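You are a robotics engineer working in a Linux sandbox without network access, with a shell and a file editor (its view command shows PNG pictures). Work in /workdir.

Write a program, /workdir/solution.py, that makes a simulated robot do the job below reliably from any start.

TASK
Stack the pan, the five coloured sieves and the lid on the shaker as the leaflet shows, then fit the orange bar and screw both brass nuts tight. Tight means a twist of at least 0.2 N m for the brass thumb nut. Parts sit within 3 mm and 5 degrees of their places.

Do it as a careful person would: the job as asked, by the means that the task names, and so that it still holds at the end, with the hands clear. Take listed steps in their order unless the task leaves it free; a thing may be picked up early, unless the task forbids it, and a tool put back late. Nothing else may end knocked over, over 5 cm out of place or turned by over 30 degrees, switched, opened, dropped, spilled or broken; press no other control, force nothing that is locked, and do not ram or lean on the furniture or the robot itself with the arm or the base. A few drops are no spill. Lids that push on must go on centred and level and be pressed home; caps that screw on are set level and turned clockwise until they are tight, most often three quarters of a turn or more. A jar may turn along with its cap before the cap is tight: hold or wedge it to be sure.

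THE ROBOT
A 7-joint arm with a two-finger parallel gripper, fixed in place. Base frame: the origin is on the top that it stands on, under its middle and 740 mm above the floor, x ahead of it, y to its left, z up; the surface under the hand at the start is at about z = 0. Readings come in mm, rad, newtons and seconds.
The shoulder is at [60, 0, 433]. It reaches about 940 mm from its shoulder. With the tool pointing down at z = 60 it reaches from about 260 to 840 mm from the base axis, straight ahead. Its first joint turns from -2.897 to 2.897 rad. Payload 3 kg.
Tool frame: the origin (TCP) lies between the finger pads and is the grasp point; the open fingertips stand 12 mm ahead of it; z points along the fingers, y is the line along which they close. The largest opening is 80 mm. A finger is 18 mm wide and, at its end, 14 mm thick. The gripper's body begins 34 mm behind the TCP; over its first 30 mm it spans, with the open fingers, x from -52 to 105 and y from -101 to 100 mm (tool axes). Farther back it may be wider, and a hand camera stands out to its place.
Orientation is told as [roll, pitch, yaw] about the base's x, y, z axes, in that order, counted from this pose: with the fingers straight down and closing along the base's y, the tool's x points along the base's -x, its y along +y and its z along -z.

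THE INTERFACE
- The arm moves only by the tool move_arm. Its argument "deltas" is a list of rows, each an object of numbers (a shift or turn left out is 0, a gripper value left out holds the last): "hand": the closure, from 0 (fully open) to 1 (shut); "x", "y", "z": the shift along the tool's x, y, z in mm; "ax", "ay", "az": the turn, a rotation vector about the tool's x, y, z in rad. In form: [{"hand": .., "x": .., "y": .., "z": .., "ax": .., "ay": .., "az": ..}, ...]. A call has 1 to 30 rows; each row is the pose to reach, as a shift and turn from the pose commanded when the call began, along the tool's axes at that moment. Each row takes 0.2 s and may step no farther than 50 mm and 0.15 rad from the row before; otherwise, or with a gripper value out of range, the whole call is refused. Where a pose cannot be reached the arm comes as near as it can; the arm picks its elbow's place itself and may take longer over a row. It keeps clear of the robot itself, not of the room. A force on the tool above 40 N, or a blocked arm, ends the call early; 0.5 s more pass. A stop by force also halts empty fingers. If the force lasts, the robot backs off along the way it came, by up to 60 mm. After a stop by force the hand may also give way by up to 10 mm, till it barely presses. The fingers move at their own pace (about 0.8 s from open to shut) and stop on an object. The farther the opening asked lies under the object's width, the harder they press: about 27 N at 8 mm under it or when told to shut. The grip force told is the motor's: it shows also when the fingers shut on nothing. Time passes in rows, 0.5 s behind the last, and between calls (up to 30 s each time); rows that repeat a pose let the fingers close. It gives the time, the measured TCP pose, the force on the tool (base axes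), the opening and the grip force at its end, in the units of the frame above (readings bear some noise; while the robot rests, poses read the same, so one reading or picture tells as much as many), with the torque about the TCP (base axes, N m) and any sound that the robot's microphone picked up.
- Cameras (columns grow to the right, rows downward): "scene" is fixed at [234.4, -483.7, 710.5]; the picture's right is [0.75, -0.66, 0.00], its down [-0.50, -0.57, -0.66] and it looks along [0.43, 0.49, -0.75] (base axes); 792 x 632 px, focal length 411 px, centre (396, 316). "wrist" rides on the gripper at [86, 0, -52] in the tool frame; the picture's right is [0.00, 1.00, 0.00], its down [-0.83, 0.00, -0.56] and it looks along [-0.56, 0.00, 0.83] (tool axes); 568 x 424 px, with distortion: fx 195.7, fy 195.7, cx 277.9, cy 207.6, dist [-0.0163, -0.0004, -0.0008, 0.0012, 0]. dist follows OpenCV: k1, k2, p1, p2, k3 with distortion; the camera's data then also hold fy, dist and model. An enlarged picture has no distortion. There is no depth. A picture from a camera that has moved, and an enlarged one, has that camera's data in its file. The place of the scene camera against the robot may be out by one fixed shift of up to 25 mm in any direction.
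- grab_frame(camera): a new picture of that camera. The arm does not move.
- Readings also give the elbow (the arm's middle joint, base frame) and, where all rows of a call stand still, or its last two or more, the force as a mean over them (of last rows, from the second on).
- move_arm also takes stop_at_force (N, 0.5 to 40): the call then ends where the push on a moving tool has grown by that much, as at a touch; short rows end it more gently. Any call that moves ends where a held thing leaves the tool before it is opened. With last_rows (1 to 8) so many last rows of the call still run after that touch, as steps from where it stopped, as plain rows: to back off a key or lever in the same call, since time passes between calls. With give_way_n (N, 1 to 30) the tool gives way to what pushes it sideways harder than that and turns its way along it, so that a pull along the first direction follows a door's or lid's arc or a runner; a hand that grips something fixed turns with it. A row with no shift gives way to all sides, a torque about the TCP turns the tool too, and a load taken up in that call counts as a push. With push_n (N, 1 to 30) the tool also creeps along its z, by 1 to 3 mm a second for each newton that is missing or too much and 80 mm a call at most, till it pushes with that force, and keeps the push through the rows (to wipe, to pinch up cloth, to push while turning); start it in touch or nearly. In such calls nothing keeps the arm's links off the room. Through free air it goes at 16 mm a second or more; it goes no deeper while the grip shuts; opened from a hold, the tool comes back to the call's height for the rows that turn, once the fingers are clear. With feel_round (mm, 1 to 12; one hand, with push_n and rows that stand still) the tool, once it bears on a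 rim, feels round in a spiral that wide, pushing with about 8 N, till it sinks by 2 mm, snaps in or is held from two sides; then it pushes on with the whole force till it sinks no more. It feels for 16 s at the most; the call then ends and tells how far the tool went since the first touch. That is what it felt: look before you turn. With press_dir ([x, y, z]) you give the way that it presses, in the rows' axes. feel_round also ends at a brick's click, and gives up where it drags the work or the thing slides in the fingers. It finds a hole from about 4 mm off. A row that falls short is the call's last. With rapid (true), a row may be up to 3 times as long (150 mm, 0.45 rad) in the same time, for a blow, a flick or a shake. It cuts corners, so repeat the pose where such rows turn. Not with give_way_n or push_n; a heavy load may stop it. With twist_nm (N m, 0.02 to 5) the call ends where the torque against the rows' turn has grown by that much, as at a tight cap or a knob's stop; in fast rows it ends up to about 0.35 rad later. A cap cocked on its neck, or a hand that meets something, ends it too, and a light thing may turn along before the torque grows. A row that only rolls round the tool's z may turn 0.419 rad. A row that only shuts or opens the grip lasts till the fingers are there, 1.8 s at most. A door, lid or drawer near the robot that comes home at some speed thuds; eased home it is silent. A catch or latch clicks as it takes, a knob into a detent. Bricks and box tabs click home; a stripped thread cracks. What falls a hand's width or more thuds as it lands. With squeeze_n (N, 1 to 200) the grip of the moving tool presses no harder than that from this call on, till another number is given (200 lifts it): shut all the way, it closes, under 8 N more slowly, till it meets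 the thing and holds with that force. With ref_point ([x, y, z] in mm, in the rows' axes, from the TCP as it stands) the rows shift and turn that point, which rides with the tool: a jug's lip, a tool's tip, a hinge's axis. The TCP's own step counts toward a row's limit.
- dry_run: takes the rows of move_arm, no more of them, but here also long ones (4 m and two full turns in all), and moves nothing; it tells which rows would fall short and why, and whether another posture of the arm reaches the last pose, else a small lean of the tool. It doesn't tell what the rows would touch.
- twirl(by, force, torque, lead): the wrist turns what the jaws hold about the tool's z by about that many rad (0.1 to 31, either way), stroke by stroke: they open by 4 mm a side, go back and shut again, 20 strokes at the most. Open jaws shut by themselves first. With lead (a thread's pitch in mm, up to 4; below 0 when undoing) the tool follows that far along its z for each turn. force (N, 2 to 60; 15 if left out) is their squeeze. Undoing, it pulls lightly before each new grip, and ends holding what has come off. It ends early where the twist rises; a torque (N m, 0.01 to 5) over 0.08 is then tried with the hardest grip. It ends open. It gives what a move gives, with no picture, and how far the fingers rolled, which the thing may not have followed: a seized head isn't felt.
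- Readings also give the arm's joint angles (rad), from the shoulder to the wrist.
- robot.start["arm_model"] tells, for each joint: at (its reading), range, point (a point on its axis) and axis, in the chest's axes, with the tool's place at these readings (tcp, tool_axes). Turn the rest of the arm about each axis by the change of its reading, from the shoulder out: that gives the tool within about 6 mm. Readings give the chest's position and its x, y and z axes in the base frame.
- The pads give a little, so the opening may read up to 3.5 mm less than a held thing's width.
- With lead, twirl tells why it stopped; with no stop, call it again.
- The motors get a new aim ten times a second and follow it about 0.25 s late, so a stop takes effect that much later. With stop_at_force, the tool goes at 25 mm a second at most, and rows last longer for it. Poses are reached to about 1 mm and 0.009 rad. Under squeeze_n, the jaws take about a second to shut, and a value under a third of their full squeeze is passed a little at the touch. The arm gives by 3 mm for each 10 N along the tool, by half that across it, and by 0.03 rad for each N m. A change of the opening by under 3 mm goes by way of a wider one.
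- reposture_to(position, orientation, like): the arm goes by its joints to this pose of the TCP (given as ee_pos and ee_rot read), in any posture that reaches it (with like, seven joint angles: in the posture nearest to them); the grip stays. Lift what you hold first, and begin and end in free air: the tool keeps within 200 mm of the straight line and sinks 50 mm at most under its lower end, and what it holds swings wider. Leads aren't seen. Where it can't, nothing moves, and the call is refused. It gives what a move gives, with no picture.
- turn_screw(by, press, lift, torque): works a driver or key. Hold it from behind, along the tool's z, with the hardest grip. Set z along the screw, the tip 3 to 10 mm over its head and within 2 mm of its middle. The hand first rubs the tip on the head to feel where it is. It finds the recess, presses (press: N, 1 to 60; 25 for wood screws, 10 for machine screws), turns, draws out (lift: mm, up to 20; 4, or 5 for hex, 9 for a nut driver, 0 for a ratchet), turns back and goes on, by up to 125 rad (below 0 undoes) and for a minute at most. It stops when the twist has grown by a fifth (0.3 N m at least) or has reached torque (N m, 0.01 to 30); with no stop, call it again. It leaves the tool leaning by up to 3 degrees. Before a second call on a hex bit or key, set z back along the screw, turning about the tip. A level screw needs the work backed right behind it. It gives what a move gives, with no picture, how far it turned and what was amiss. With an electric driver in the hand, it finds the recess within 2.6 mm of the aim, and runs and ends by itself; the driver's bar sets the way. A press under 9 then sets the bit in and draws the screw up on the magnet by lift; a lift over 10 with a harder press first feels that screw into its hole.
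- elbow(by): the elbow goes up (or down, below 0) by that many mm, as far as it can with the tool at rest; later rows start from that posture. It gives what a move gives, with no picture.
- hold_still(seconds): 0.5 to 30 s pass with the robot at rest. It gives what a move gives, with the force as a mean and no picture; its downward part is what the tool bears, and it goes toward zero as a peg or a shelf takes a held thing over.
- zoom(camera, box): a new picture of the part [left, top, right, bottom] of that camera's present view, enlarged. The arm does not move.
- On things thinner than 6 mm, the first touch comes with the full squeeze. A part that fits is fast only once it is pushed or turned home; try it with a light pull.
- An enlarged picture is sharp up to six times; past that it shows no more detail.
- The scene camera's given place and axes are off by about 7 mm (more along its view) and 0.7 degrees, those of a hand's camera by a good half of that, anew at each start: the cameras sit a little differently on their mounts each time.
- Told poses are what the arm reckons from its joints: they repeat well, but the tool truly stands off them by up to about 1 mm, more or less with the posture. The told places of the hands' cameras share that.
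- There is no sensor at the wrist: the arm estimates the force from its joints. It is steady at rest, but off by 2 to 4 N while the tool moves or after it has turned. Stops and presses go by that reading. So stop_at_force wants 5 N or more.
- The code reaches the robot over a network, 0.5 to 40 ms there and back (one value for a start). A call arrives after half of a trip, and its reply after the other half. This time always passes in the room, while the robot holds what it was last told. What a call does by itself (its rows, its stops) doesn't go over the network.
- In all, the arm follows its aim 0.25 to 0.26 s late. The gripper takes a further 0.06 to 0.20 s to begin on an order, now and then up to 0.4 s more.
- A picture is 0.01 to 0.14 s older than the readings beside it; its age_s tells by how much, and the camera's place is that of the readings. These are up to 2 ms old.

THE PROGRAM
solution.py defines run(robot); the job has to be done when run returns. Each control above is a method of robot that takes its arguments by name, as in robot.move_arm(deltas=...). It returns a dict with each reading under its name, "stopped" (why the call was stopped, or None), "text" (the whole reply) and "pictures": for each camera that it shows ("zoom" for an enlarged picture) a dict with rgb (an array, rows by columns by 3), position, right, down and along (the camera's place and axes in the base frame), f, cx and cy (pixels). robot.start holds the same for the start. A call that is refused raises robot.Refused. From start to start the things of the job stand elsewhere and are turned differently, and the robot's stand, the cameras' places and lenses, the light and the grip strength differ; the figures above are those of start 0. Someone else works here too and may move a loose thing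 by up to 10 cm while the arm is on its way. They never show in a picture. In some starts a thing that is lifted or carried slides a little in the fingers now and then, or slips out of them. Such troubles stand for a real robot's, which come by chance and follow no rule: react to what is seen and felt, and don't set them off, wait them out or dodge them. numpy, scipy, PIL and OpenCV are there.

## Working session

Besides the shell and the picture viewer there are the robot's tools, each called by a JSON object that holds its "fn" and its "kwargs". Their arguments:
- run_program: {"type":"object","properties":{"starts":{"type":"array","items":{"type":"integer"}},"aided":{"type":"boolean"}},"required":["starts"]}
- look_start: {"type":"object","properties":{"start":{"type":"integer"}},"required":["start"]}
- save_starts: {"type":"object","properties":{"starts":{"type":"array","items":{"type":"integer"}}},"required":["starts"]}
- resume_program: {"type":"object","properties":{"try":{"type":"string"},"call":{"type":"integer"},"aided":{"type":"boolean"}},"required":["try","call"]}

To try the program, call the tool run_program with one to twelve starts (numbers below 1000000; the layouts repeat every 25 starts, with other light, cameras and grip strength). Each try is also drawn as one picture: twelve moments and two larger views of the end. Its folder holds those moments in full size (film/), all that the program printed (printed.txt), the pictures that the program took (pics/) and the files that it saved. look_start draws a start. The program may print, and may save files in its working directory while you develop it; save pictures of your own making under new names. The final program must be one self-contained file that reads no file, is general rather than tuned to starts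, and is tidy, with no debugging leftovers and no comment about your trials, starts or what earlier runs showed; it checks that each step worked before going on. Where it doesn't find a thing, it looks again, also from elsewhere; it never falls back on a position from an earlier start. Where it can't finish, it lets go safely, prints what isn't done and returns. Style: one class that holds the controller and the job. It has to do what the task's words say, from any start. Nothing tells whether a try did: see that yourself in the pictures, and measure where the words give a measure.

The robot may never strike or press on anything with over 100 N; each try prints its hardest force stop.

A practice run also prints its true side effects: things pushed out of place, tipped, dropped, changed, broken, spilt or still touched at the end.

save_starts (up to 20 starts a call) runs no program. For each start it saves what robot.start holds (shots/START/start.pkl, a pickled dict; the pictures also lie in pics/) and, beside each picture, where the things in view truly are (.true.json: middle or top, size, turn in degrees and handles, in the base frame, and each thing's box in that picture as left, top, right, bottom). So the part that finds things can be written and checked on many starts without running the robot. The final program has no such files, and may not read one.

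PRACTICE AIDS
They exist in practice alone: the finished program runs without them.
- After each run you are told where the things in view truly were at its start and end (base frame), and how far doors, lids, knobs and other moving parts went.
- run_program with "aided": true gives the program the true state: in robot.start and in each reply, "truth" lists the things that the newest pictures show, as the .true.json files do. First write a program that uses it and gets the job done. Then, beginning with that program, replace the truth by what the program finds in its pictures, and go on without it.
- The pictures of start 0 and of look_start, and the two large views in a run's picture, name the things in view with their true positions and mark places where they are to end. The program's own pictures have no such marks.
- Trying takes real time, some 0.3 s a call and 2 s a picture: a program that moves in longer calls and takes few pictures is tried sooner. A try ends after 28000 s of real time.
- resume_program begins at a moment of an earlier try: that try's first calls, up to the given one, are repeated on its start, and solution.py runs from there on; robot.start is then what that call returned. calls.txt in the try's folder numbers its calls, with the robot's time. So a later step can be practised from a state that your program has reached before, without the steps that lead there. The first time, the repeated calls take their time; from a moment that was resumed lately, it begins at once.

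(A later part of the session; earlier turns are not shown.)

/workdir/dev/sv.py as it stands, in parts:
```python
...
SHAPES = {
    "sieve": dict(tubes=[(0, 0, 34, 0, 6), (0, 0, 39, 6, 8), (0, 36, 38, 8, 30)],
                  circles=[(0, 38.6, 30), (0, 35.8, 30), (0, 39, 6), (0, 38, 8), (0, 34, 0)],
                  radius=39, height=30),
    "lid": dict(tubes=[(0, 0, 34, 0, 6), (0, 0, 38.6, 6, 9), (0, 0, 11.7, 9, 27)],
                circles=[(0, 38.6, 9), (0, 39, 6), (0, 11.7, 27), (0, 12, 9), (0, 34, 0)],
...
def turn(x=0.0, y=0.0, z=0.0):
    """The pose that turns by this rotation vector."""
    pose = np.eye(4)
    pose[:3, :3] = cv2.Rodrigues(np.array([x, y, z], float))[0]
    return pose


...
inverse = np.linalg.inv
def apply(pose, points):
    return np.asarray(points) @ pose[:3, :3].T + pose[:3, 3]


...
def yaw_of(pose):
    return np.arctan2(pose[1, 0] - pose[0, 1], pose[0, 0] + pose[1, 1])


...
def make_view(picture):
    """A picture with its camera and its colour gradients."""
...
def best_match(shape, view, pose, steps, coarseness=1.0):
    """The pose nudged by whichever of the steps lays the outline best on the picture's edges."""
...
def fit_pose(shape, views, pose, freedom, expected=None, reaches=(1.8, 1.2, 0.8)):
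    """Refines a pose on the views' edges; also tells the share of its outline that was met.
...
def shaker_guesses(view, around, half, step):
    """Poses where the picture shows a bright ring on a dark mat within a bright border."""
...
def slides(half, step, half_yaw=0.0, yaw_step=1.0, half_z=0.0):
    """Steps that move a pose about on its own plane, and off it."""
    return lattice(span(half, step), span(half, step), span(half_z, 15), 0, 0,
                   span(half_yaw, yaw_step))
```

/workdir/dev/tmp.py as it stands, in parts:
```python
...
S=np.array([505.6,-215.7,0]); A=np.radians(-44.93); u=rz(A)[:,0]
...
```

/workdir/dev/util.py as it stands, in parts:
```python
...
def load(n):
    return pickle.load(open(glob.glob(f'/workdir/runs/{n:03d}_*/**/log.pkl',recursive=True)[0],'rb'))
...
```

View /workdir/dev/a.png

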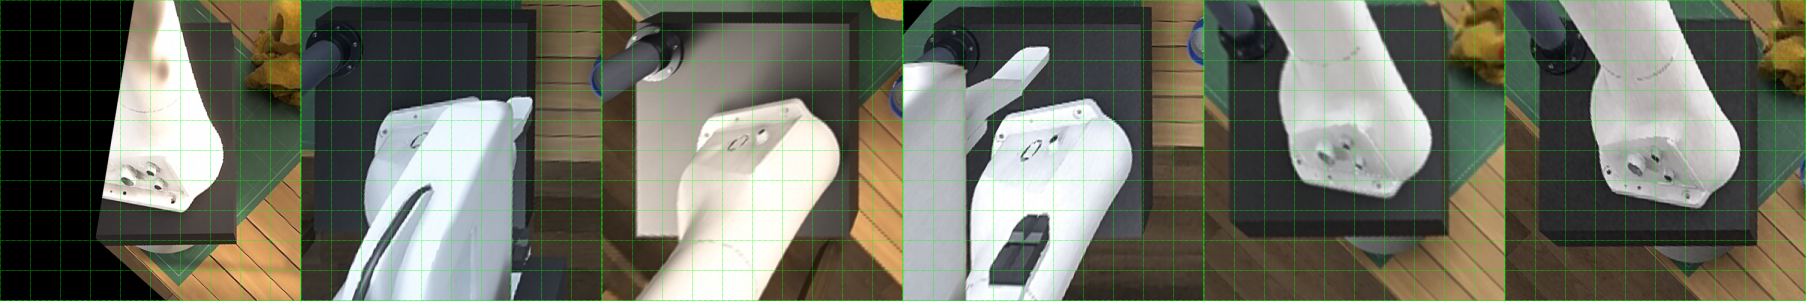

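```bash
cd /workdir/dev; ls -la; cat s0_head.py; cat s1_vision.py
```

```text
total 15836
drwxr-xr-x 2 agent agent    4096 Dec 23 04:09 .
drwxr-xr-x 7 agent agent    4096 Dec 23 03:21 ..
-rw-r--r-- 1 agent agent  773692 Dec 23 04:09 a.png
-rw-r--r-- 1 agent agent    3061 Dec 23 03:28 arm.py
-rw-r--r-- 1 agent agent 1828685 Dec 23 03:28 b.png
-rw-r--r-- 1 agent agent     631 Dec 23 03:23 e1.py
-rw-r--r-- 1 agent agent     859 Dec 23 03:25 e2.py
-rw-r--r-- 1 agent agent    2560 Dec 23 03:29 e3.py
-rw-r--r-- 1 agent agent    1061 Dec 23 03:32 e3h.py
-rw-r--r-- 1 agent agent    1230 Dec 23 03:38 e4.py
-rw-r--r-- 1 agent agent    2158 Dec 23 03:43 e5.py
-rw-r--r-- 1 agent agent     744 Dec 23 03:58 e6.py
-rw-r--r-- 1 agent agent     189 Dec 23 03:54 e7.py
-rw-r--r-- 1 agent agent    2512 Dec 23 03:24 geo.py
-rw-r--r-- 1 agent agent     216 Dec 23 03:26 he0.npy
-rw-r--r-- 1 agent agent    1054 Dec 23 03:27 kin.py
-rw-r--r-- 1 agent agent    2987 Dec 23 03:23 lib0.py
-rw-r--r-- 1 agent agent 4351480 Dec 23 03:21 m0.png
-rw-r--r-- 1 agent agent 4460603 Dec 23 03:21 m18.png
-rw-r--r-- 1 agent agent 4652633 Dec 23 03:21 m9.png
-rw-r--r-- 1 agent agent     751 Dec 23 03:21 mont.py
-rw-r--r-- 1 agent agent    4297 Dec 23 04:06 s0_head.py
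-rw-r--r-- 1 agent agent   10745 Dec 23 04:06 s1_vision.py
-rw-r--r-- 1 agent agent    6602 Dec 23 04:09 shk.pkl
-rw-r--r-- 1 agent agent   15042 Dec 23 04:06 sv.py
-rw-r--r-- 1 agent agent    1321 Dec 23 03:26 t1.py
-rw-r--r-- 1 agent agent    2230 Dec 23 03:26 t2.py
-rw-r--r-- 1 agent agent    2405 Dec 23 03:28 t3.py
-rw-r--r-- 1 agent agent     985 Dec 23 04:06 t4.py
-rw-r--r-- 1 agent agent    7109 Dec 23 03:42 tmp.py
-rw-r--r-- 1 agent agent     297 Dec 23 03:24 util.py
"""Builds the sieve stack on the shaker and clamps it with the bar and the two nuts.

Lengths are in mm and angles in rad. A pose is a 4 x 4 matrix in the base frame. A part's own
frame has its origin in the middle of its foot, with z pointing up through it.
"""
import heapq
import itertools
from types import SimpleNamespace

import cv2
import numpy as np
from scipy.optimize import least_squares
from scipy.spatial.transform import Rotation

# ------------------------------------------------------------------------------------- the kit

STACK = ("pan", "blue", "green", "yellow", "red", "black", "lid")  # as on the leaflet, bottom up
SEAT_Z = 36.0        # top of the shaker's mat
NEST_PITCH = 24.0    # height that each nested sieve adds
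ROD_X = 74.0         # each rod's distance from the shaker's middle
BAR_Z = 208.0        # the rods' shoulders
NUT_Z = 220.0        # top of the fitted bar
STUD_TOP = 237.0
THREAD_PITCH = 1.25

# tubes: (x, inner radius, outer radius, bottom, top); boxes: (half x, half y, bottom, top).
# The edges that show well are circles (x, radius, z), frames (half x, half y, z) and the flanks
# of posts (x, radius, bottom, top).
SHAPES = {
    "sieve": dict(tubes=[(0, 0, 34, 0, 6), (0, 0, 39, 6, 8), (0, 36, 38, 8, 30)],
                  circles=[(0, 38.6, 30), (0, 35.8, 30), (0, 39, 6), (0, 38, 8), (0, 34, 0)],
                  radius=39, height=30),
    "lid": dict(tubes=[(0, 0, 34, 0, 6), (0, 0, 38.6, 6, 9), (0, 0, 11.7, 9, 27)],
                circles=[(0, 38.6, 9), (0, 39, 6), (0, 11.7, 27), (0, 12, 9), (0, 34, 0)],
                radius=39, height=27),
    "nut": dict(tubes=[(0, 4.15, 8, 0, 4), (0, 4.15, 12.5, 4, 14)],
                circles=[(0, 4.15, 14), (0, 12.5, 14), (0, 13, 4), (0, 8, 0), (0, 4.15, 0)],
                radius=13.5, height=14),
    "bar": dict(boxes=[(90, 12, 0, 12)], frames=[(90, 12, 0), (90, 12, 12)],
                circles=[(x, 4.65, z) for x in (-ROD_X, ROD_X) for z in (0, 12)],
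                radius=91, height=12),
    "shaker": dict(boxes=[(87, 45, 0, SEAT_Z)], frames=[(87, 45, SEAT_Z)],
                   tubes=[(0, 36, 41, SEAT_Z, 42)],
                   circles=[(0, 41, 42), (0, 36, 42)],
                   posts=[(x, r, low, top) for x in (-ROD_X, ROD_X)
                          for r, low, top in ((7, 120, 200), (3.9, 220, 234))],
                   radius=105, height=42),
}

# ------------------------------------------------------------------------------------ geometry


def shift(x=0.0, y=0.0, z=0.0):
    pose = np.eye(4)
    pose[:3, 3] = x, y, z
    return pose


def turn(x=0.0, y=0.0, z=0.0):
    """The pose that turns by this rotation vector."""
    pose = np.eye(4)
    pose[:3, :3] = cv2.Rodrigues(np.array([x, y, z], float))[0]
    return pose


FINGERS_DOWN = turn(y=np.pi)
inverse = np.linalg.inv


def apply(pose, points):
    return np.asarray(points) @ pose[:3, :3].T + pose[:3, 3]


def unit(vectors):
    return vectors / (np.linalg.norm(vectors, axis=-1, keepdims=True) + 1e-12)


def nudged(pose, step):
    """The pose after a shift and a turn (six numbers) along its own axes."""
    return pose @ shift(*step[:3]) @ turn(*step[3:])


def step_between(start, end):
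    """The six numbers that nudge one pose into the other."""
    change = inverse(start) @ end
    return np.r_[change[:3, 3], Rotation.from_matrix(change[:3, :3]).as_rotvec()]


def distance(pose, other):
    return np.linalg.norm(pose[:3, 3] - other[:3, 3])


def tilt_of(pose):
    return np.arccos(np.clip(pose[2, 2], -1, 1))


def yaw_of(pose):
    return np.arctan2(pose[1, 0] - pose[0, 1], pose[0, 0] + pose[1, 1])


def levelled(pose, z):
    """The pose set upright at this height."""
    return shift(pose[0, 3], pose[1, 3], z) @ turn(z=yaw_of(pose))


def ring(radius, z, count, x=0.0):
    angles = np.arange(count) * 2 * np.pi / count
    return np.c_[x + radius * np.cos(angles), radius * np.sin(angles), np.full(count, z)]


def lattice(*axes):
    """Every combination of the values given for each axis, as rows."""
    return np.stack(np.meshgrid(*axes, indexing="ij"), -1).reshape(-1, len(axes)).astype(float)


def span(half, step):
    """Values from -half to half, zero among them, at most step apart."""
    return np.linspace(-half, half, 2 * int(np.ceil(half / step)) + 1)


# ------------------------------------------------------------------------------------ pictures


def make_view(picture):
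    """A picture with its camera and its colour gradients."""
    rgb = picture["rgb"].astype(np.float32)
    smooth = cv2.GaussianBlur(rgb, (0, 0), 1.1)
    slopes = [cv2.Sobel(smooth, -1, *order, scale=1 / 8) for order in ((1, 0), (0, 1))]
    axes = np.array([picture["right"], picture["down"], picture["along"]], float)
    return SimpleNamespace(
        rgb=rgb, slopes=slopes, eye=np.array(picture["position"], float),
        axes=Rotation.from_matrix(axes).as_matrix(), f=picture["f"], dist=picture.get("dist"),
        centre=np.array([picture["cx"], picture["cy"]]) - 0.5, hand=None,
        grain=max(0.25, np.percentile(np.sqrt((slopes[0] ** 2 + slopes[1] ** 2).sum(-1)), 35)))


def project(view, points):
    """Pixel places of points; those behind the camera land far outside the picture."""
    local = (points - view.eye) @ view.axes.T
    ahead = local[..., 2] > 0.3 * np.linalg.norm(local, axis=-1)
    x, y = (np.where(ahead, local[..., i] / np.maximum(local[..., 2], 1e-6), 3.0) for i in (0, 1))
    if view.dist is not None:
        k1, k2, p1, p2, k3 = view.dist
        r = x * x + y * y
        gain = 1 + r * (k1 + r * (k2 + r * k3))
        x, y = (x * gain + 2 * p1 * x * y + p2 * (r + 2 * x * x),
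                y * gain + 2 * p2 * x * y + p1 * (r + 2 * y * y))
    return np.stack([x, y], -1) * view.f + view.centre


def pixels_per_mm(view, points):
    return view.f / np.maximum((points - view.eye) @ view.axes[2], 1.0)


def read(image, pixels, outside=0.0):
    """The image's values at a 2-D array of pixel places."""
    return cv2.remap(image, pixels.astype(np.float32), None, cv2.INTER_LINEAR,
                     borderValue=(outside,) * 4)


def in_sight(view, points):
    """Which points lie within the picture and not behind the gripper."""
    pixels = project(view, points)
    seen = ((pixels > 2) & (pixels < np.array(view.rgb.shape[1::-1]) - 3)).all(-1)
    if view.hand is not None:
        to_tool, blocks = view.hand
        eye = apply(to_tool, view.eye)
        rays = apply(to_tool, points) - eye + 1e-9
        for low, high in blocks:
            a, b = (low - eye) / rays, (high - eye) / rays
            enter, leave = np.minimum(a, b).max(-1), np.maximum(a, b).min(-1)
            seen &= (enter > leave) | (enter > 1) | (leave < 0)
    return seen


def unhidden(shape, pose, view, points):
    """Which points, given in a shape's frame, show in the view."""
    rays = unit(apply(inverse(pose), view.eye) - points)
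    x, y, z = (points[:, None] + rays[:, None] * np.arange(0.7, 90, 1.3)[:, None]).T
    inside = np.zeros(x.shape, bool)
    for middle, inner, outer, bottom, top in shape.get("tubes", ()):
        radius = np.hypot(x - middle, y)
        inside |= (radius >= inner) & (radius < outer) & (z > bottom) & (z < top)
    for half_x, half_y, bottom, top in shape.get("boxes", ()):
        inside |= (abs(x) < half_x) & (abs(y) < half_y) & (z > bottom) & (z < top)
    return ~inside.any(0) & in_sight(view, apply(pose, points))


def outline(shape, pose, view):
    """A shape's visible edge points (in its frame) and the edges' normals in the picture."""
    edges = []
    for x, radius, z in shape["circles"]:
        count = int(30 + 1.3 * radius)
        edges.append((ring(radius, z, count, x), np.cross([0, 0, 1], ring(1, 0, count))))
    for half_x, half_y, z in shape.get("frames", ()):
        edges.append((lattice(span(half_x - 3, 6), [-half_y, half_y], z), [1, 0, 0]))
        edges.append((lattice([-half_x, half_x], span(half_y - 3, 4), z), [0, 1, 0]))
    eye = apply(inverse(pose), view.eye)
    for x, radius, bottom, top in shape.get("posts", ()):
        graze = np.arccos(min(1, radius / np.hypot(eye[0] - x, eye[1])))
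        for angle in np.arctan2(eye[1], eye[0] - x) + np.array([-graze, graze]):
            edges.append((lattice(x + radius * np.cos(angle), radius * np.sin(angle),
                                  np.linspace(bottom, top, 10)), [0, 0, 1]))
    points = np.concatenate([p for p, _ in edges])
    tangents = np.concatenate([np.broadcast_to(t, p.shape) for p, t in edges])
    seen = unhidden(shape, pose, view, points)
    points, tangents = points[seen], tangents[seen]
    along = unit(project(view, apply(pose, points + 0.1 * tangents))
                 - project(view, apply(pose, points)))
    return points, along[:, ::-1] * [1, -1]


def edge_field(slopes, grain, blur):
    """Each pixel's edge direction as a double-angle vector, nearly one long on a clear edge."""
    gx, gy = slopes
    field = np.dstack([(gx * gx - gy * gy).sum(-1), 2 * (gx * gy).sum(-1)])
    field = cv2.GaussianBlur(field, (0, 0), blur)
    power = np.linalg.norm(field, axis=-1)
    around = cv2.GaussianBlur(power, (0, 0), 2 + 2 * blur)
    return field / (0.7 * power + 0.5 * around + float(2.5 * grain) ** 2)[..., None]


def best_match(shape, view, pose, steps, coarseness=1.0):
    """The pose nudged by whichever of the steps lays the outline best on the picture's edges."""
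    points, normals = outline(shape, pose, view)
    if len(points) < 20:
        return pose
    blur = max(0.5, 0.5 * coarseness * pixels_per_mm(view, pose[:3, 3]))
    field = edge_field(view.slopes, view.grain, blur)
    wanted = np.c_[normals[:, 0] ** 2 - normals[:, 1] ** 2, 2 * normals[:, 0] * normals[:, 1]]
    scores = []
    for batch in np.array_split(steps, len(steps) // 2000 + 1):
        turns = Rotation.from_rotvec(batch[:, 3:]).as_matrix()
        moved = points @ turns.transpose(0, 2, 1) + batch[:, None, :3]
        scores.append((read(field, project(view, apply(pose, moved))) * wanted).sum((1, 2)))
    return nudged(pose, steps[np.concatenate(scores).argmax()])


def edge_marks(shape, pose, view, reach):
    """The picture's edges that lie within reach (mm) of the outline's points."""
    points, normals = outline(shape, pose, view)
    if not len(points):
        return None
    world = apply(pose, points)
    pixels, scale = project(view, world), pixels_per_mm(view, world)
    taps = np.linspace(-1, 1, 31)
    offsets = np.maximum(reach * scale, 2.0)[:, None] * taps
    gx, gy = (read(s, pixels[:, None] + offsets[..., None] * normals[:, None])
              for s in view.slopes)
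    nx, ny = normals.T[..., None, None]
    across = np.linalg.norm(gx * nx + gy * ny, axis=-1)
    along = np.linalg.norm(gx * ny - gy * nx, axis=-1)
    peak = (across > 2.5 * view.grain) & (across > 2 * along)
    peak[:, 1:-1] &= (across[:, 1:-1] >= across[:, :-2]) & (across[:, 1:-1] > across[:, 2:])
    peak[:, [0, -1]] = False
    best = (peak * np.sqrt(across) * np.exp(-1.5 * taps ** 2)).argmax(1)
    found = peak.any(1)
    pixels += offsets[np.arange(len(points)), best, None] * normals
    return SimpleNamespace(view=view, points=points[found], normals=normals[found],
                           pixels=pixels[found], sought=len(points),
                           noise=np.hypot(0.6, 0.12 * scale[found]))


def misfit(marks, pose):
    """How far each edge mark lies off the outline, in units of its noise."""
    offsets = project(marks.view, apply(pose, marks.points)) - marks.pixels
    return (offsets * marks.normals).sum(1) / marks.noise


def tempered(errors):
    """Errors rescaled so that least squares all but ignores the large ones."""
    return np.sign(errors) * np.sqrt(np.log1p(errors ** 2))


def fit_pose(shape, views, pose, freedom, expected=None, reaches=(1.8, 1.2, 0.8)):
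    """Refines a pose on the views' edges; also tells the share of its outline that was met.

    freedom: how far each of the pose's six numbers may be off the expected pose.
    """
    expected = pose if expected is None else expected
    step = step_between(expected, pose)
    for reach in reaches:
        marks = [m for m in (edge_marks(shape, pose, view, reach) for view in views) if m]
        if sum(len(m.points) for m in marks) < 20:
            return pose, 0.0

        def errors(trial, marks=marks):
            moved = nudged(expected, trial)
            return np.concatenate([tempered(misfit(m, moved)) for m in marks]
                                  + [3 * trial / freedom])

        step = least_squares(errors, step, x_scale=[1, 1, 1, 0.02, 0.02, 0.02], max_nfev=12).x
        pose = nudged(expected, step)
    met = sum((abs(misfit(m, pose)) < 2).sum() for m in marks)
    return pose, met / max(60, sum(m.sought for m in marks))


def flatten(view, plane, half_x, half_y, step):
    """The picture laid out on a plane: the grid's points, their colours and which are seen."""
    x, y = np.meshgrid(span(half_x, step), span(half_y, step))
    points = apply(plane, np.dstack([x, y, 0 * x]))
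    return points, read(view.rgb, project(view, points)), in_sight(view, points)


def peaks(score, spacing, count, least):
    """Rows and columns of the highest local maxima."""
    tops = (score >= cv2.dilate(score, np.ones((spacing, spacing)))) & (score > least)
    return sorted(zip(*np.nonzero(tops)), key=lambda place: -score[place])[:count]


def zone_mean(image, zone):
    return cv2.filter2D(image, -1, (zone / zone.sum()).astype(np.float32))


def shaker_guesses(view, around, half, step):
    """Poses where the picture shows a bright ring on a dark mat within a bright border."""
    points, rgb, seen = flatten(view, shift(*around[:2], SEAT_Z + 3), half, half, step)
    light = np.log(rgb.mean(-1) + 20)
    x, y = np.meshgrid(*[np.arange(-(110 // step), 110 // step + 1) * step] * 2)
    radius = np.hypot(x, y)
    inner = zone_mean(light, radius < 32)
    hoop = zone_mean(light, abs(radius - 38.5) < 3) - inner
    yaws = np.arange(18) * np.pi / 18
    scores = []
    for yaw in yaws:
        a, b = x * np.cos(yaw) + y * np.sin(yaw), y * np.cos(yaw) - x * np.sin(yaw)
        beyond = np.maximum(abs(a) - 87, abs(b) - 45)
        mat = (beyond < -3) & (radius > 45)
        dark = np.max([inner, zone_mean(light, mat & (a > 0)), zone_mean(light, mat & (a < 0))], 0)
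        border = np.minimum(*(zone_mean(light, (abs(beyond - 4) < 4) & (side * b > 0))
                              for side in (-1, 1)))
        scores.append(border - dark)
    score = np.sqrt(np.max(scores, 0).clip(0) * hoop.clip(0))
    score *= zone_mean(seen.astype(np.float32), radius < 60) > 0.9
    return [shift(*points[i, j, :2]) @ turn(z=yaws[np.argmax([s[i, j] for s in scores])])
            for i, j in peaks(score, 25, 4, 0.08)]


def slides(half, step, half_yaw=0.0, yaw_step=1.0, half_z=0.0):
    """Steps that move a pose about on its own plane, and off it."""
    return lattice(span(half, step), span(half, step), span(half_z, 15), 0, 0,
                   span(half_yaw, yaw_step))
```

```bash
cd /workdir/dev; cat arm.py; cat lib0.py; cat t4.py; cat util.py; cat mont.py; cat e3h.py; nproc; free -g
```

```text
import numpy as np
from scipy.spatial.transform import Rotation as Rot
def rz(a):
    c,s=np.cos(a),np.sin(a); return np.array([[c,-s,0],[s,c,0],[0,0,1.]])
def ry(a):
    c,s=np.cos(a),np.sin(a); return np.array([[c,0,s],[0,1.,0],[-s,0,c]])
DOWN=np.diag([-1.,1.,-1.])
SH=np.array([60,0,433.])
DH=[(0,0,0),(0,0,-1),(0,316,1),(82.5,0,1),(-82.5,384,-1),(0,0,1),(88,207,1)]
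SG=np.array([1,1,1,-1,1,-1,1]); OF=np.array([0,0,0,0,0,np.pi,np.pi])
LIM=np.array([[-2.86234, 2.86234], [-1.72788, 1.72788], [-2.86234, 2.86234], [0.10472, 3.03687], [-2.86234, 2.86234], [-0.57596, 3.12414], [-3.64774, 2.07694]])
def link(i,t):
    a,d,sa=DH[i]; ca=1-abs(sa); c,s=np.cos(t),np.sin(t)
    return np.array([[c,-s,0,a],[s*ca,c*ca,-sa,-d*sa],[s*sa,c*sa,ca,d*ca],[0,0,0,1.]])
def frames(q):
    T=np.eye(4);T[:3,3]=SH;F=[]
    for i,t in enumerate(SG*q+OF): T=T@link(i,t);F.append(T)
    return np.array(F)
def jac(F): return np.c_[np.cross(F[:,:3,2],F[6,:3,3]-F[:,:3,3])/1000,F[:,:3,2]].T*SG
def track(q,p,R,n=10):
    q=q.copy();F=frames(q);p0=F[-1][:3,3];R0=F[-1][:3,:3];w=Rot.from_matrix(R@R0.T).as_rotvec();Q=[]
    for t in list(np.linspace(0,1,n+1)[1:])+[1]:
        F=frames(q);e=np.r_[(p0+(p-p0)*t-F[-1][:3,3])/1000,Rot.from_matrix(Rot.from_rotvec(w*t).as_matrix()@R0@F[-1][:3,:3].T).as_rotvec()]
        q=q+np.linalg.pinv(jac(F))@e;Q.append(q)
    return Q
def ik(p,R,swing):
    s=R.T@(SH-p); t7=swing-np.arctan2(-s[1],-s[0])
    T=np.eye(4);T[:3,:3]=R;T[:3,3]=p; T6=T@np.linalg.inv(link(6,t7)); v=T6[:3,:3].T@(SH-T6[:3,3])
    L1,L2=np.hypot(316,82.5),np.hypot(384,82.5); c=(L1*L1+L2*L2-v@v)/(2*L1*L2)
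    if abs(c)>1: return []
    t4=np.arccos(c)-np.pi-np.arctan(82.5/316)-np.arctan(82.5/384); b=(82.5*np.sin(t4)-316*np.cos(t4)-384)/np.hypot(*v[:2])
    if abs(b)>1: return []
    out=[]
    for a in (np.arcsin(b),np.pi-np.arcsin(b)):
        t6=a-np.arctan2(v[1],v[0]); t5=np.arctan2(v[2],v[0]*np.cos(t6)-v[1]*np.sin(t6))
        R3=T6[:3,:3]@(link(3,t4)@link(4,t5)@link(5,t6))[:3,:3].T
        for g in (1,-1):
            t=[np.arctan2(g*R3[1,2],g*R3[0,2]),g*np.arccos(R3[2,2]),np.arctan2(g*R3[2,1],-g*R3[2,0]),t4,t5,t6,t7]
            m=LIM.mean(1); q=((t-OF)*SG-m+np.pi)%(2*np.pi)-np.pi+m
            if (q>LIM[:,0]+.05).all() and (q<LIM[:,1]-.05).all(): out.append(q)
    return out
SOL=[(6,(-22,-102,-100),(22,102,-34),8),(6,(-52,-17,-92),(-20,17,-38),0),(6,(70,-13,-76),(105,13,-36),0),(6,(20,-6,-104),(75,6,-56),0),
(6,(-44,-44,-290),(44,44,-100),44),(6,(-32,-90,-145),(32,0,-100),8),(6,(-8,0,-128),(8,104,-100),0),
(5,(-48,-50,-125),(48,50,56),48),(5,(0,-51,-45),(60,70,52),0),
(4,(-42,45,-170),(42,125,0),30),(4,(-55,-55,-330),(55,75,-150),55),(3,(-56,-56,-112),(56,56,112),56)]
def clear(q,P):
    F=frames(q);out=[]
    for l,lo,hi,r in SOL:
        lo=np.array(lo);hi=np.array(hi); d=abs((P[:,:3]-F[l,:3,3])@F[l,:3,:3]-(lo+hi)/2)-(hi-lo)/2
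        e=d[:,:2]+r; e=np.linalg.norm(e.clip(0),axis=1)+e.max(1).clip(None,0)-r
        out.append((np.hypot(e.clip(0),d[:,2].clip(0))+np.maximum(e,d[:,2]).clip(None,0)-P[:,3]).min())
    return np.array(out)
import numpy as np, cv2, pickle
from scipy.spatial.transform import Rotation as Rot
DOWN=np.diag([-1.,1.,-1.])
def rz(a): return Rot.from_euler('z',a).as_matrix()
def ry(a): return Rot.from_euler('y',a).as_matrix()
def rx(a): return Rot.from_euler('x',a).as_matrix()
def ori(yaw,tilt=0.): return rz(np.radians(yaw))@DOWN@ry(np.radians(tilt))
np.set_printoptions(precision=2,suppress=True,linewidth=200)
class B:
    def __init__(s,robot):
        s.r=robot; s.take(robot.start); s.cp=s.p.copy(); s.cR=s.R.copy(); s.log=[]
    def take(s,r):
        s.last=r
        if 'ee_pos' in r:
            s.p=np.array(r['ee_pos'],float); s.R=Rot.from_euler('xyz',r['ee_rot']).as_matrix()@DOWN
            s.q=np.array(r['joint angles']); s.F=np.array(r['force']); s.w=r['gripper_width']; s.T=np.array(r['ft_torque'])
        return r
    def go(s,p=None,R=None,hand=None,step=40,rstep=.12,hold=0,**kw):
        p=s.cp if p is None else np.array(p,float); R=s.cR if R is None else R
        while True:
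            d=s.cR.T@(p-s.cp); w=Rot.from_matrix(s.cR.T@R).as_rotvec()
            n=max(1,int(np.ceil(max(np.linalg.norm(d)/step,np.linalg.norm(w)/rstep))))
            m=min(n,30-hold)
            rows=[]
            for i in list(range(1,m+1))+[m]*hold:
                row=dict(zip(('x','y','z','ax','ay','az'),map(float,np.r_[d,w]*i/n)))
                if hand is not None: row['hand']=hand
                rows.append(row)
            r=s.take(s.r.move_arm(deltas=rows,**kw))
            if r['stopped']:
                print('STOP',r['stopped']); s.sync(); return r
            s.cp=s.cp+s.cR@d*m/n; s.cR=s.cR@Rot.from_rotvec(w*m/n).as_matrix()
            if m==n: return r
    def sync(s): s.cp=s.p.copy(); s.cR=s.R.copy()
    def err(s): return s.p-s.cp, Rot.from_matrix(s.R@s.cR.T).as_rotvec()*1000
    def say(s,t=''): print(t,'p',s.p,'err',*s.err(),'q',s.q,'F',s.F,'T',s.T,'w',s.w)
    def keep(s,pic,cam,tag):
        d=dict(pic); d.update(cam=cam,tag=tag,p=s.p.copy(),R=s.R.copy(),q=s.q.copy(),w=s.w,truth=s.last.get('truth')); s.log.append(d); return d
    def grab(s,cam,tag=''):
        return s.keep(s.take(s.r.grab_frame(camera=cam))['pictures'][cam],cam,tag)
    def zoom(s,cam,box,tag=''):
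        return s.keep(s.take(s.r.zoom(camera=cam,box=[int(round(b)) for b in box]))['pictures']['zoom'],cam,tag)
    def zoom_at(s,cam,P,size,tag=''):
        P=np.array(P,float)
        if cam=='wrist':
            C=s.p+s.R@[86,0,-53]; A=np.array([[0,1,0],[-.8268,0,-.5626],[-.5626,0,.8268]])@s.R.T; f,cx,cy,W,H=195.7,277.9,207.6,568,424
        else:
            if not hasattr(s,'sc'): s.sc=s.grab('scene')
            c=s.sc; C=c['position']; A=np.array([c['right'],c['down'],c['along']]); f,cx,cy,W,H=c['f'],c['cx'],c['cy'],792,632
        v=A@(P-C); u=cx+f*v[0]/v[2]; w=cy+f*v[1]/v[2]; h=min(H/2,f*size/2/v[2]); b=h*W/H
        u=np.clip(u,b,W-b); w=np.clip(w,h,H-h)
        return s.zoom(cam,[u-b,w-h,u+b,w+h],tag)
    def save(s): pickle.dump(s.log,open('log.pkl','wb'))
from sv import *
from util import *
import time,json
out={}
for i in range(40):
    st=pickle.load(open(f'../shots/{i}/start.pkl','rb')); s=[]
    for cam in('scene','wrist'):
        v=make_view(st['pictures'][cam]); t=time.time(); g=shaker_guesses(v,np.zeros(3),900,3); r=[]
        for T in g:
            T=best_match(SHAPES['shaker'],v,T,slides(6,2,.1,.025),2)
            T,q=fit_pose(SHAPES['shaker'],[v],T,np.array([30,30,25,.02,.02,.2])); r.append((round(q,2),T))
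        s.append(' '.join(f"({T[0,3]:.0f},{T[1,3]:.0f},{np.degrees(yaw_of(T)):.0f}|{q})" for q,T in r[:2]))
        if cam=='scene' and r: out[i]=r[0][1]
    print(i,' W '.join(s))
pickle.dump(out,open('shk.pkl','wb'))
ims=[]
for i in (0,1,2,5,9,10):
    st=pickle.load(open(f'../shots/{i}/start.pkl','rb')); _,o,_=flatten(make_view(st['pictures']['scene']),shift(0,0,100),250,250,1); o=o[...,::-1].astype(np.uint8).copy(); o[::50,::2]=(0,255,0);o[::2,::50]=(0,255,0); ims.append(o[::-1])
mont(ims,6,'a.png',.6)
import pickle,cv2,numpy as np,sys,glob
from mont import mont
np.set_printoptions(precision=2,suppress=True,linewidth=200)
def load(n):
    return pickle.load(open(glob.glob(f'/workdir/runs/{n:03d}_*/**/log.pkl',recursive=True)[0],'rb'))
def bgr(d): return np.ascontiguousarray(d['rgb'][...,::-1])
import cv2,sys,numpy as np
def mont(ims,cols,out,scale=1.0,labels=None):
    ims=[cv2.imread(i) if isinstance(i,str) else i for i in ims]
    ims=[cv2.resize(i,None,fx=scale,fy=scale,interpolation=cv2.INTER_AREA if scale<1 else cv2.INTER_CUBIC) for i in ims]
    h=max(i.shape[0] for i in ims);w=max(i.shape[1] for i in ims)
    rows=(len(ims)+cols-1)//cols
    M=np.zeros((rows*h,cols*w,3),np.uint8)
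    for k,i in enumerate(ims):
        r,c=divmod(k,cols);M[r*h:r*h+i.shape[0],c*w:c*w+i.shape[1]]=i
        if labels: cv2.putText(M,str(labels[k]),(c*w+5,r*h+22),0,0.7,(0,255,255),2)
    cv2.imwrite(out,M)
if __name__=='__main__':
    mont(sys.argv[4:],int(sys.argv[2]),sys.argv[1],float(sys.argv[3]),[s.split('/')[-1][:-4] for s in sys.argv[4:]])
S=np.array([505.6,-215.7,0]); A=np.radians(-44.93); u=rz(A)[:,0]
P=np.array([np.r_[(S+s*74*u)[:2],z,7 if z<205 else 4] for s in(-1,1) for z in np.arange(233,40,-6)]+
  [np.r_[np.array([715,40,0])+rz(np.radians(-41))@[a,-96+z*.5,z],5] for a in range(-210,211,20) for z in range(0,266,20)])
def plan(b,cands,cap=25):
    res=[]
    for p,R in cands:
        for sw in (0,3,-3,6,-6,12,-12,20,-20,28,-28,36,-36,44,-44):
            for q in ik(p,R,np.radians(sw)):
                if frames(q)[3,2,3]<330 or abs(q[2])>1.6: continue
                c=clear(q,P).min(); res.append((min(c,cap)-abs(sw)*.1-abs(q-b.q).sum()-10*max(0,abs(q[6]+.78)-2.3),c,q,p,R))
    r=max(res,key=lambda r:r[0]); return r[1:]
def hover(b,q,p,R,z=300):
    h=np.r_[p[:2],z]; qh=track(q,h,R)[-1]; t=b.last['time_s'] if 'time_s' in b.last else 0
    r=b.take(b.r.reposture_to(position=h.tolist(),orientation=Rot.from_matrix(R@DOWN).as_euler('xyz').tolist(),like=qh.tolist()))
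    b.cp=h;b.cR=R
def tr(b,n): return [(t['centre'],t['yaw'],t['tilt']) for t in b.last['truth'] if t['name']==n]
2
               total        used        free      shared  buff/cache   available
Mem:               3           0           3           0           0           3
Swap:              0           0           0
```

View /workdir/start0/pics/000_scene.png

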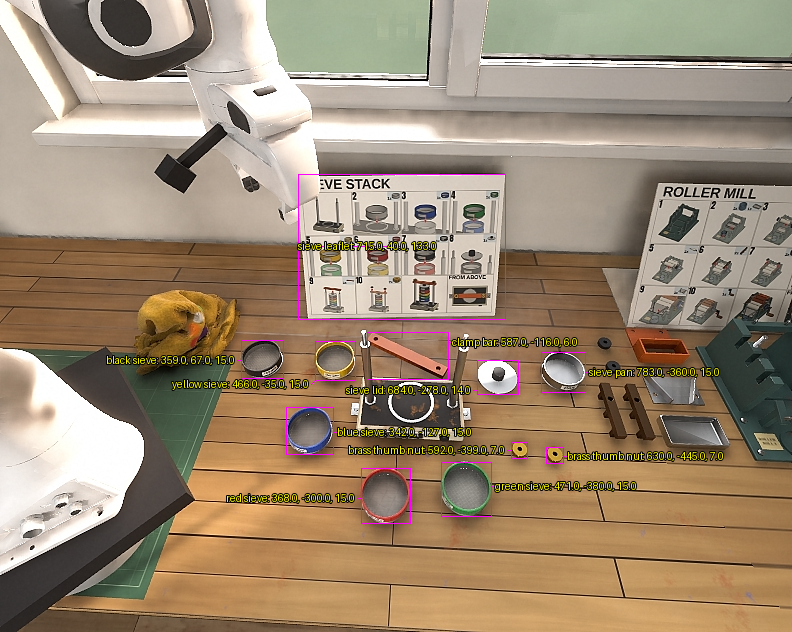

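```bash
cd /workdir/dev; cat ../shots/0/pics/000_scene.true.json | head -c 1500; echo; cat > t5.py <<'E'
from sv import *
from util import *
import json
out={}
for i in range(25):
    st=pickle.load(open(f'../shots/{i}/start.pkl','rb')); r=[]
    for cam in('scene','wrist'):
        v=make_view(st['pictures'][cam])
        for T in shaker_guesses(v,np.zeros(3),900,3)[:2]:
            T=best_match(SHAPES['shaker'],v,T,slides(6,2,.1,.025),2)
            T,q=fit_pose(SHAPES['shaker'],[v],T,np.array([30,30,2,.02,.02,.2])); r.append((q,T))
    T=max(r,key=lambda a:a[0])[1]
    tr={}
    for cam in('scene','wrist'):
        j=json.load(open(f'../shots/{i}/pics/000_{cam}.true.json')); j=j['things'] if isinstance(j,dict) else j
        for t in j: tr[(t['name'],tuple(t['centre']))]=t
    L=[np.array(k[1]) for k in tr if 'leaflet' in k[0]]
    if L and apply(inverse(T),L[0])[1]<0: T=T@turn(z=np.pi)
    out[i]=(T,tr)
    print(i,f"S({T[0,3]:.0f},{T[1,3]:.0f},{np.degrees(yaw_of(T)):.0f}) sh",apply(inverse(T),[60,0,0])[:2].round().astype(int),' '.join(f"{k[0].replace('sieve','').replace('brass thumb','').replace('clamp','').strip()[:3]}({apply(inverse(T),k[1])[0]:.0f},{apply(inverse(T),k[1])[1]:.0f})" for k in sorted(tr)))
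pickle.dump(out,open('lay.pkl','wb'))
E
python3 t5.py
```

```text
{"time_s": 0.0, "things": [{"name": "sieve pan", "centre": [783.0, -360.0, 15.0], "size": [78.0, 78.0, 30.0], "yaw": -37.0, "tilt": 0, "foot_top_z": [0.0, 30.0], "box": [541, 352, 585, 392]}, {"name": "blue sieve", "centre": [342.0, -127.0, 15.0], "size": [78.0, 78.0, 30.0], "yaw": -66.0, "tilt": 0, "foot_top_z": [0.0, 30.0], "box": [286, 407, 333, 454]}, {"name": "green sieve", "centre": [471.0, -380.0, 15.0], "size": [78.0, 78.0, 30.0], "yaw": 76.0, "tilt": 0, "foot_top_z": [0.0, 30.0], "box": [441, 462, 491, 516]}, {"name": "yellow sieve", "centre": [466.0, -35.0, 15.0], "size": [78.0, 78.0, 30.0], "yaw": -47.0, "tilt": 0, "foot_top_z": [0.0, 30.0], "box": [315, 341, 355, 380]}, {"name": "red sieve", "centre": [368.0, -300.0, 15.0], "size": [78.0, 78.0, 30.0], "yaw": -70.0, "tilt": 0, "foot_top_z": [0.0, 30.0], "box": [361, 468, 410, 523]}, {"name": "black sieve", "centre": [359.0, 67.0, 15.0], "size": [78.0, 78.0, 30.0], "yaw": -6.0, "tilt": 0, "foot_top_z": [0.0, 30.0], "box": [241, 340, 283, 378]}, {"name": "sieve lid", "centre": [684.0, -278.0, 14.0], "size": [78.0, 78.0, 27.0], "yaw": -150.0, "tilt": 0, "foot_top_z": [0.0, 27.0], "box": [477, 360, 518, 394]}, {"name": "clamp bar", "centre": [587.0, -116.0, 6.0], "size": [180.0, 24.0, 12.0], "yaw": -73.0, "tilt": 0, "foot_top_z": [0.0, 12.0], "box": [367, 332, 448, 379]}, {"name": "brass thumb nut", "centre": [592.0, -399.0, 7.0], "size": [27.0, 27.0, 14.0], "yaw": -113.0, "tilt": 0, "foot_top_z": [0.0, 14.0], "box": [
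0 S(503,-224,-44) sh [-473 -149] bla(-306,108) blu(-182,-43) nut(186,-63) nut(246,-70) bar(-15,136) gre(87,-134) red(-43,-149) lea(-32,337) lid(168,88) pan(296,98) yel(-158,109)
1 S(448,200,-1) sh [-383 -210] bla(-303,98) blu(-175,-140) nut(168,-118) nut(297,-97) bar(1,166) gre(154,-29) red(-166,81) lea(7,340) lid(167,133) pan(294,106) yel(20,-132)
2 S(467,-181,134) sh [414 164] bla(304,-205) blu(321,25) nut(-126,113) nut(-70,-74) bar(-1,-119) gre(-226,22) red(130,97) lid(-163,-111) pan(-289,-100) yel(164,-126)
3 S(474,-183,137) sh [428 147] bla(79,110) blu(333,35) nut(-231,61) nut(-114,-155) bar(26,-133) gre(-138,118) red(188,-23) lid(-230,-22) pan(-265,-218) yel(214,-157)
4 S(461,-164,136) sh [401 163] bla(287,-103) blu(275,57) nut(-95,-109) nut(-199,-159) bar(107,-91) gre(-155,164) red(104,133) lid(-263,116) pan(-209,-66) yel(-27,153)
5 S(456,209,-1) sh [-394 -214] bla(-254,54) blu(-222,-103) nut(265,167) nut(312,-182) bar(20,136) gre(121,-129) red(-22,-192) lea(16,319) lid(170,13) pan(293,53) yel(-134,124)
6 S(150,-452,-90) sh [-453  -86] bla(-178,39) blu(3,-134) nut(331,-75) nut(164,10) bar(10,143) gre(205,-159) red(-142,-122) lea(-23,331) lid(177,109) pan(312,132) yel(-159,147)
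7 S(477,-171,-43) sh [-422 -159] bla(-330,83) blu(-269,-60) nut(130,-70) nut(210,-37) bar(-107,-106) gre(174,-229) red(-14,126) lea(39,301) lid(150,95) pan(290,29) yel(-197,127) yel(-473,162)
8 S(466,-181,134) sh [414 164] bla(326,-79) blu(280,74) nut(-161,-3) nut(-111,-201) bar(-89,152) gre(-242,37) red(91,152) lid(-136,-72) pan(-277,-95) yel(178,-95)
9 S(468,-180,-46) sh [-414 -167] bla(-318,116) blu(-182,-54) nut(239,-166) nut(349,-82) bar(19,129) gre(147,-140) red(15,-150) lea(-4,307) lid(254,105) pan(197,-11) yel(-144,128)
10 S(488,-188,-44) sh [-437 -164] bla(-315,137) blu(-327,-8) nut(327,88) nut(285,227) bar(-8,139) gre(167,107) red(6,-133) lea(-14,337) lid(145,-184) pan(265,-34) yel(-164,55)
11 S(511,-214,134) sh [469 173] bla(325,-180) blu(327,87) nut(-291,125) nut(-310,30) bar(22,-117) gre(-219,217) red(173,50) lid(-159,-68) pan(-273,-87) yel(196,-121)
12 S(174,462,44) sh [-404 -251] bla(-298,187) blu(-296,11) nut(203,-198) nut(313,-111) bar(-44,135) gre(192,-29) red(-162,-71) lid(182,122) pan(320,140) yel(25,-178)
13 S(504,-216,-46) sh [-465 -167] bla(-177,127) blu(-288,-88) nut(93,-169) nut(169,-150) bar(-56,-172) gre(272,-218) red(-161,4) lea(-10,336) lid(139,-61) pan(251,120) yel(29,154)
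14 S(90,-469,90) sh [469  29] bla(56,155) blu(292,78) nut(-322,118) nut(-176,-16) bar(20,-149) gre(-135,67) red(182,32) lid(-157,-144) pan(-267,-234) yel(194,-126)
15 S(458,203,0) sh [-400 -201] bla(-317,42) blu(-182,-56) nut(209,104) nut(231,177) bar(38,141) gre(125,-195) red(-4,-135) lea(-70,332) lid(253,-101) pan(299,98) yel(-140,91)
16 S(478,-178,136) sh [424 164] bla(280,-175) blu(300,-12) nut(-105,-78) nut(-339,-145) bar(3,-141) gre(-146,122) red(-21,176) lid(-186,240) pan(-230,-106) yel(166,-39)
17 S(498,-204,-44) sh [-456 -160] bla(-324,114) blu(-304,-52) nut(98,-118) nut(318,64) bar(-151,-107) gre(182,-117) red(-168,66) lea(10,338) lid(207,59) pan(306,204) yel(-36,-133) yel(-464,159)
18 S(460,211,0) sh [-400 -210] bla(-299,178) blu(-183,-66) nut(150,-98) nut(298,-142) bar(118,131) gre(177,-215) red(24,-176) lea(47,321) lid(190,-0) pan(282,122) yel(-119,130)
19 S(501,-204,134) sh [454 173] bla(283,-66) blu(306,55) nut(-263,109) nut(-245,48) bar(-36,82) gre(-93,203) red(81,196) lid(-174,-124) pan(-297,-100) yel(121,-87) yel(470,-146)
20 S(513,-228,-44) sh [-484 -153] bla(-337,140) blu(-340,-17) nut(115,-205) nut(106,-134) bar(-41,111) gre(225,-55) red(-160,-113) lea(-112,321) lid(180,80) pan(241,269) yel(-18,-135)
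21 S(434,-148,134) sh [367 164] bla(261,-136) blu(286,32) nut(-127,84) nut(-297,208) bar(-279,-184) gre(-126,-121) red(69,-135) lid(-254,-13) pan(-122,180) yel(155,6)
22 S(470,-178,-46) sh [-414 -169] bla(-327,141) blu(-113,117) nut(315,60) nut(194,187) bar(167,-126) gre(256,-41) red(-131,-84) lea(50,335) lid(230,66) pan(327,-180) yel(65,155)
23 S(175,467,46) sh [-414 -243] bla(-7,-195) blu(-307,80) nut(212,47) nut(293,-25) bar(89,130) gre(114,-127) red(-163,-10) lea(54,329) lid(253,-143) pan(303,131) yel(-119,124)
24 S(501,-216,134) sh [462 165] bla(325,-76) blu(86,196) nut(-172,122) nut(-224,112) bar(41,-135) gre(-209,34) red(205,-37) lid(-202,-80) pan(-256,-209) yel(-42,138)
```

```bash
cd /workdir/dev; python3 mont.py a.png 3 0.62 $(for i in 1 2 5 8 10 13; do echo ../shots/$i/pics/000_scene.png; done)
```

```text
(no output)
```

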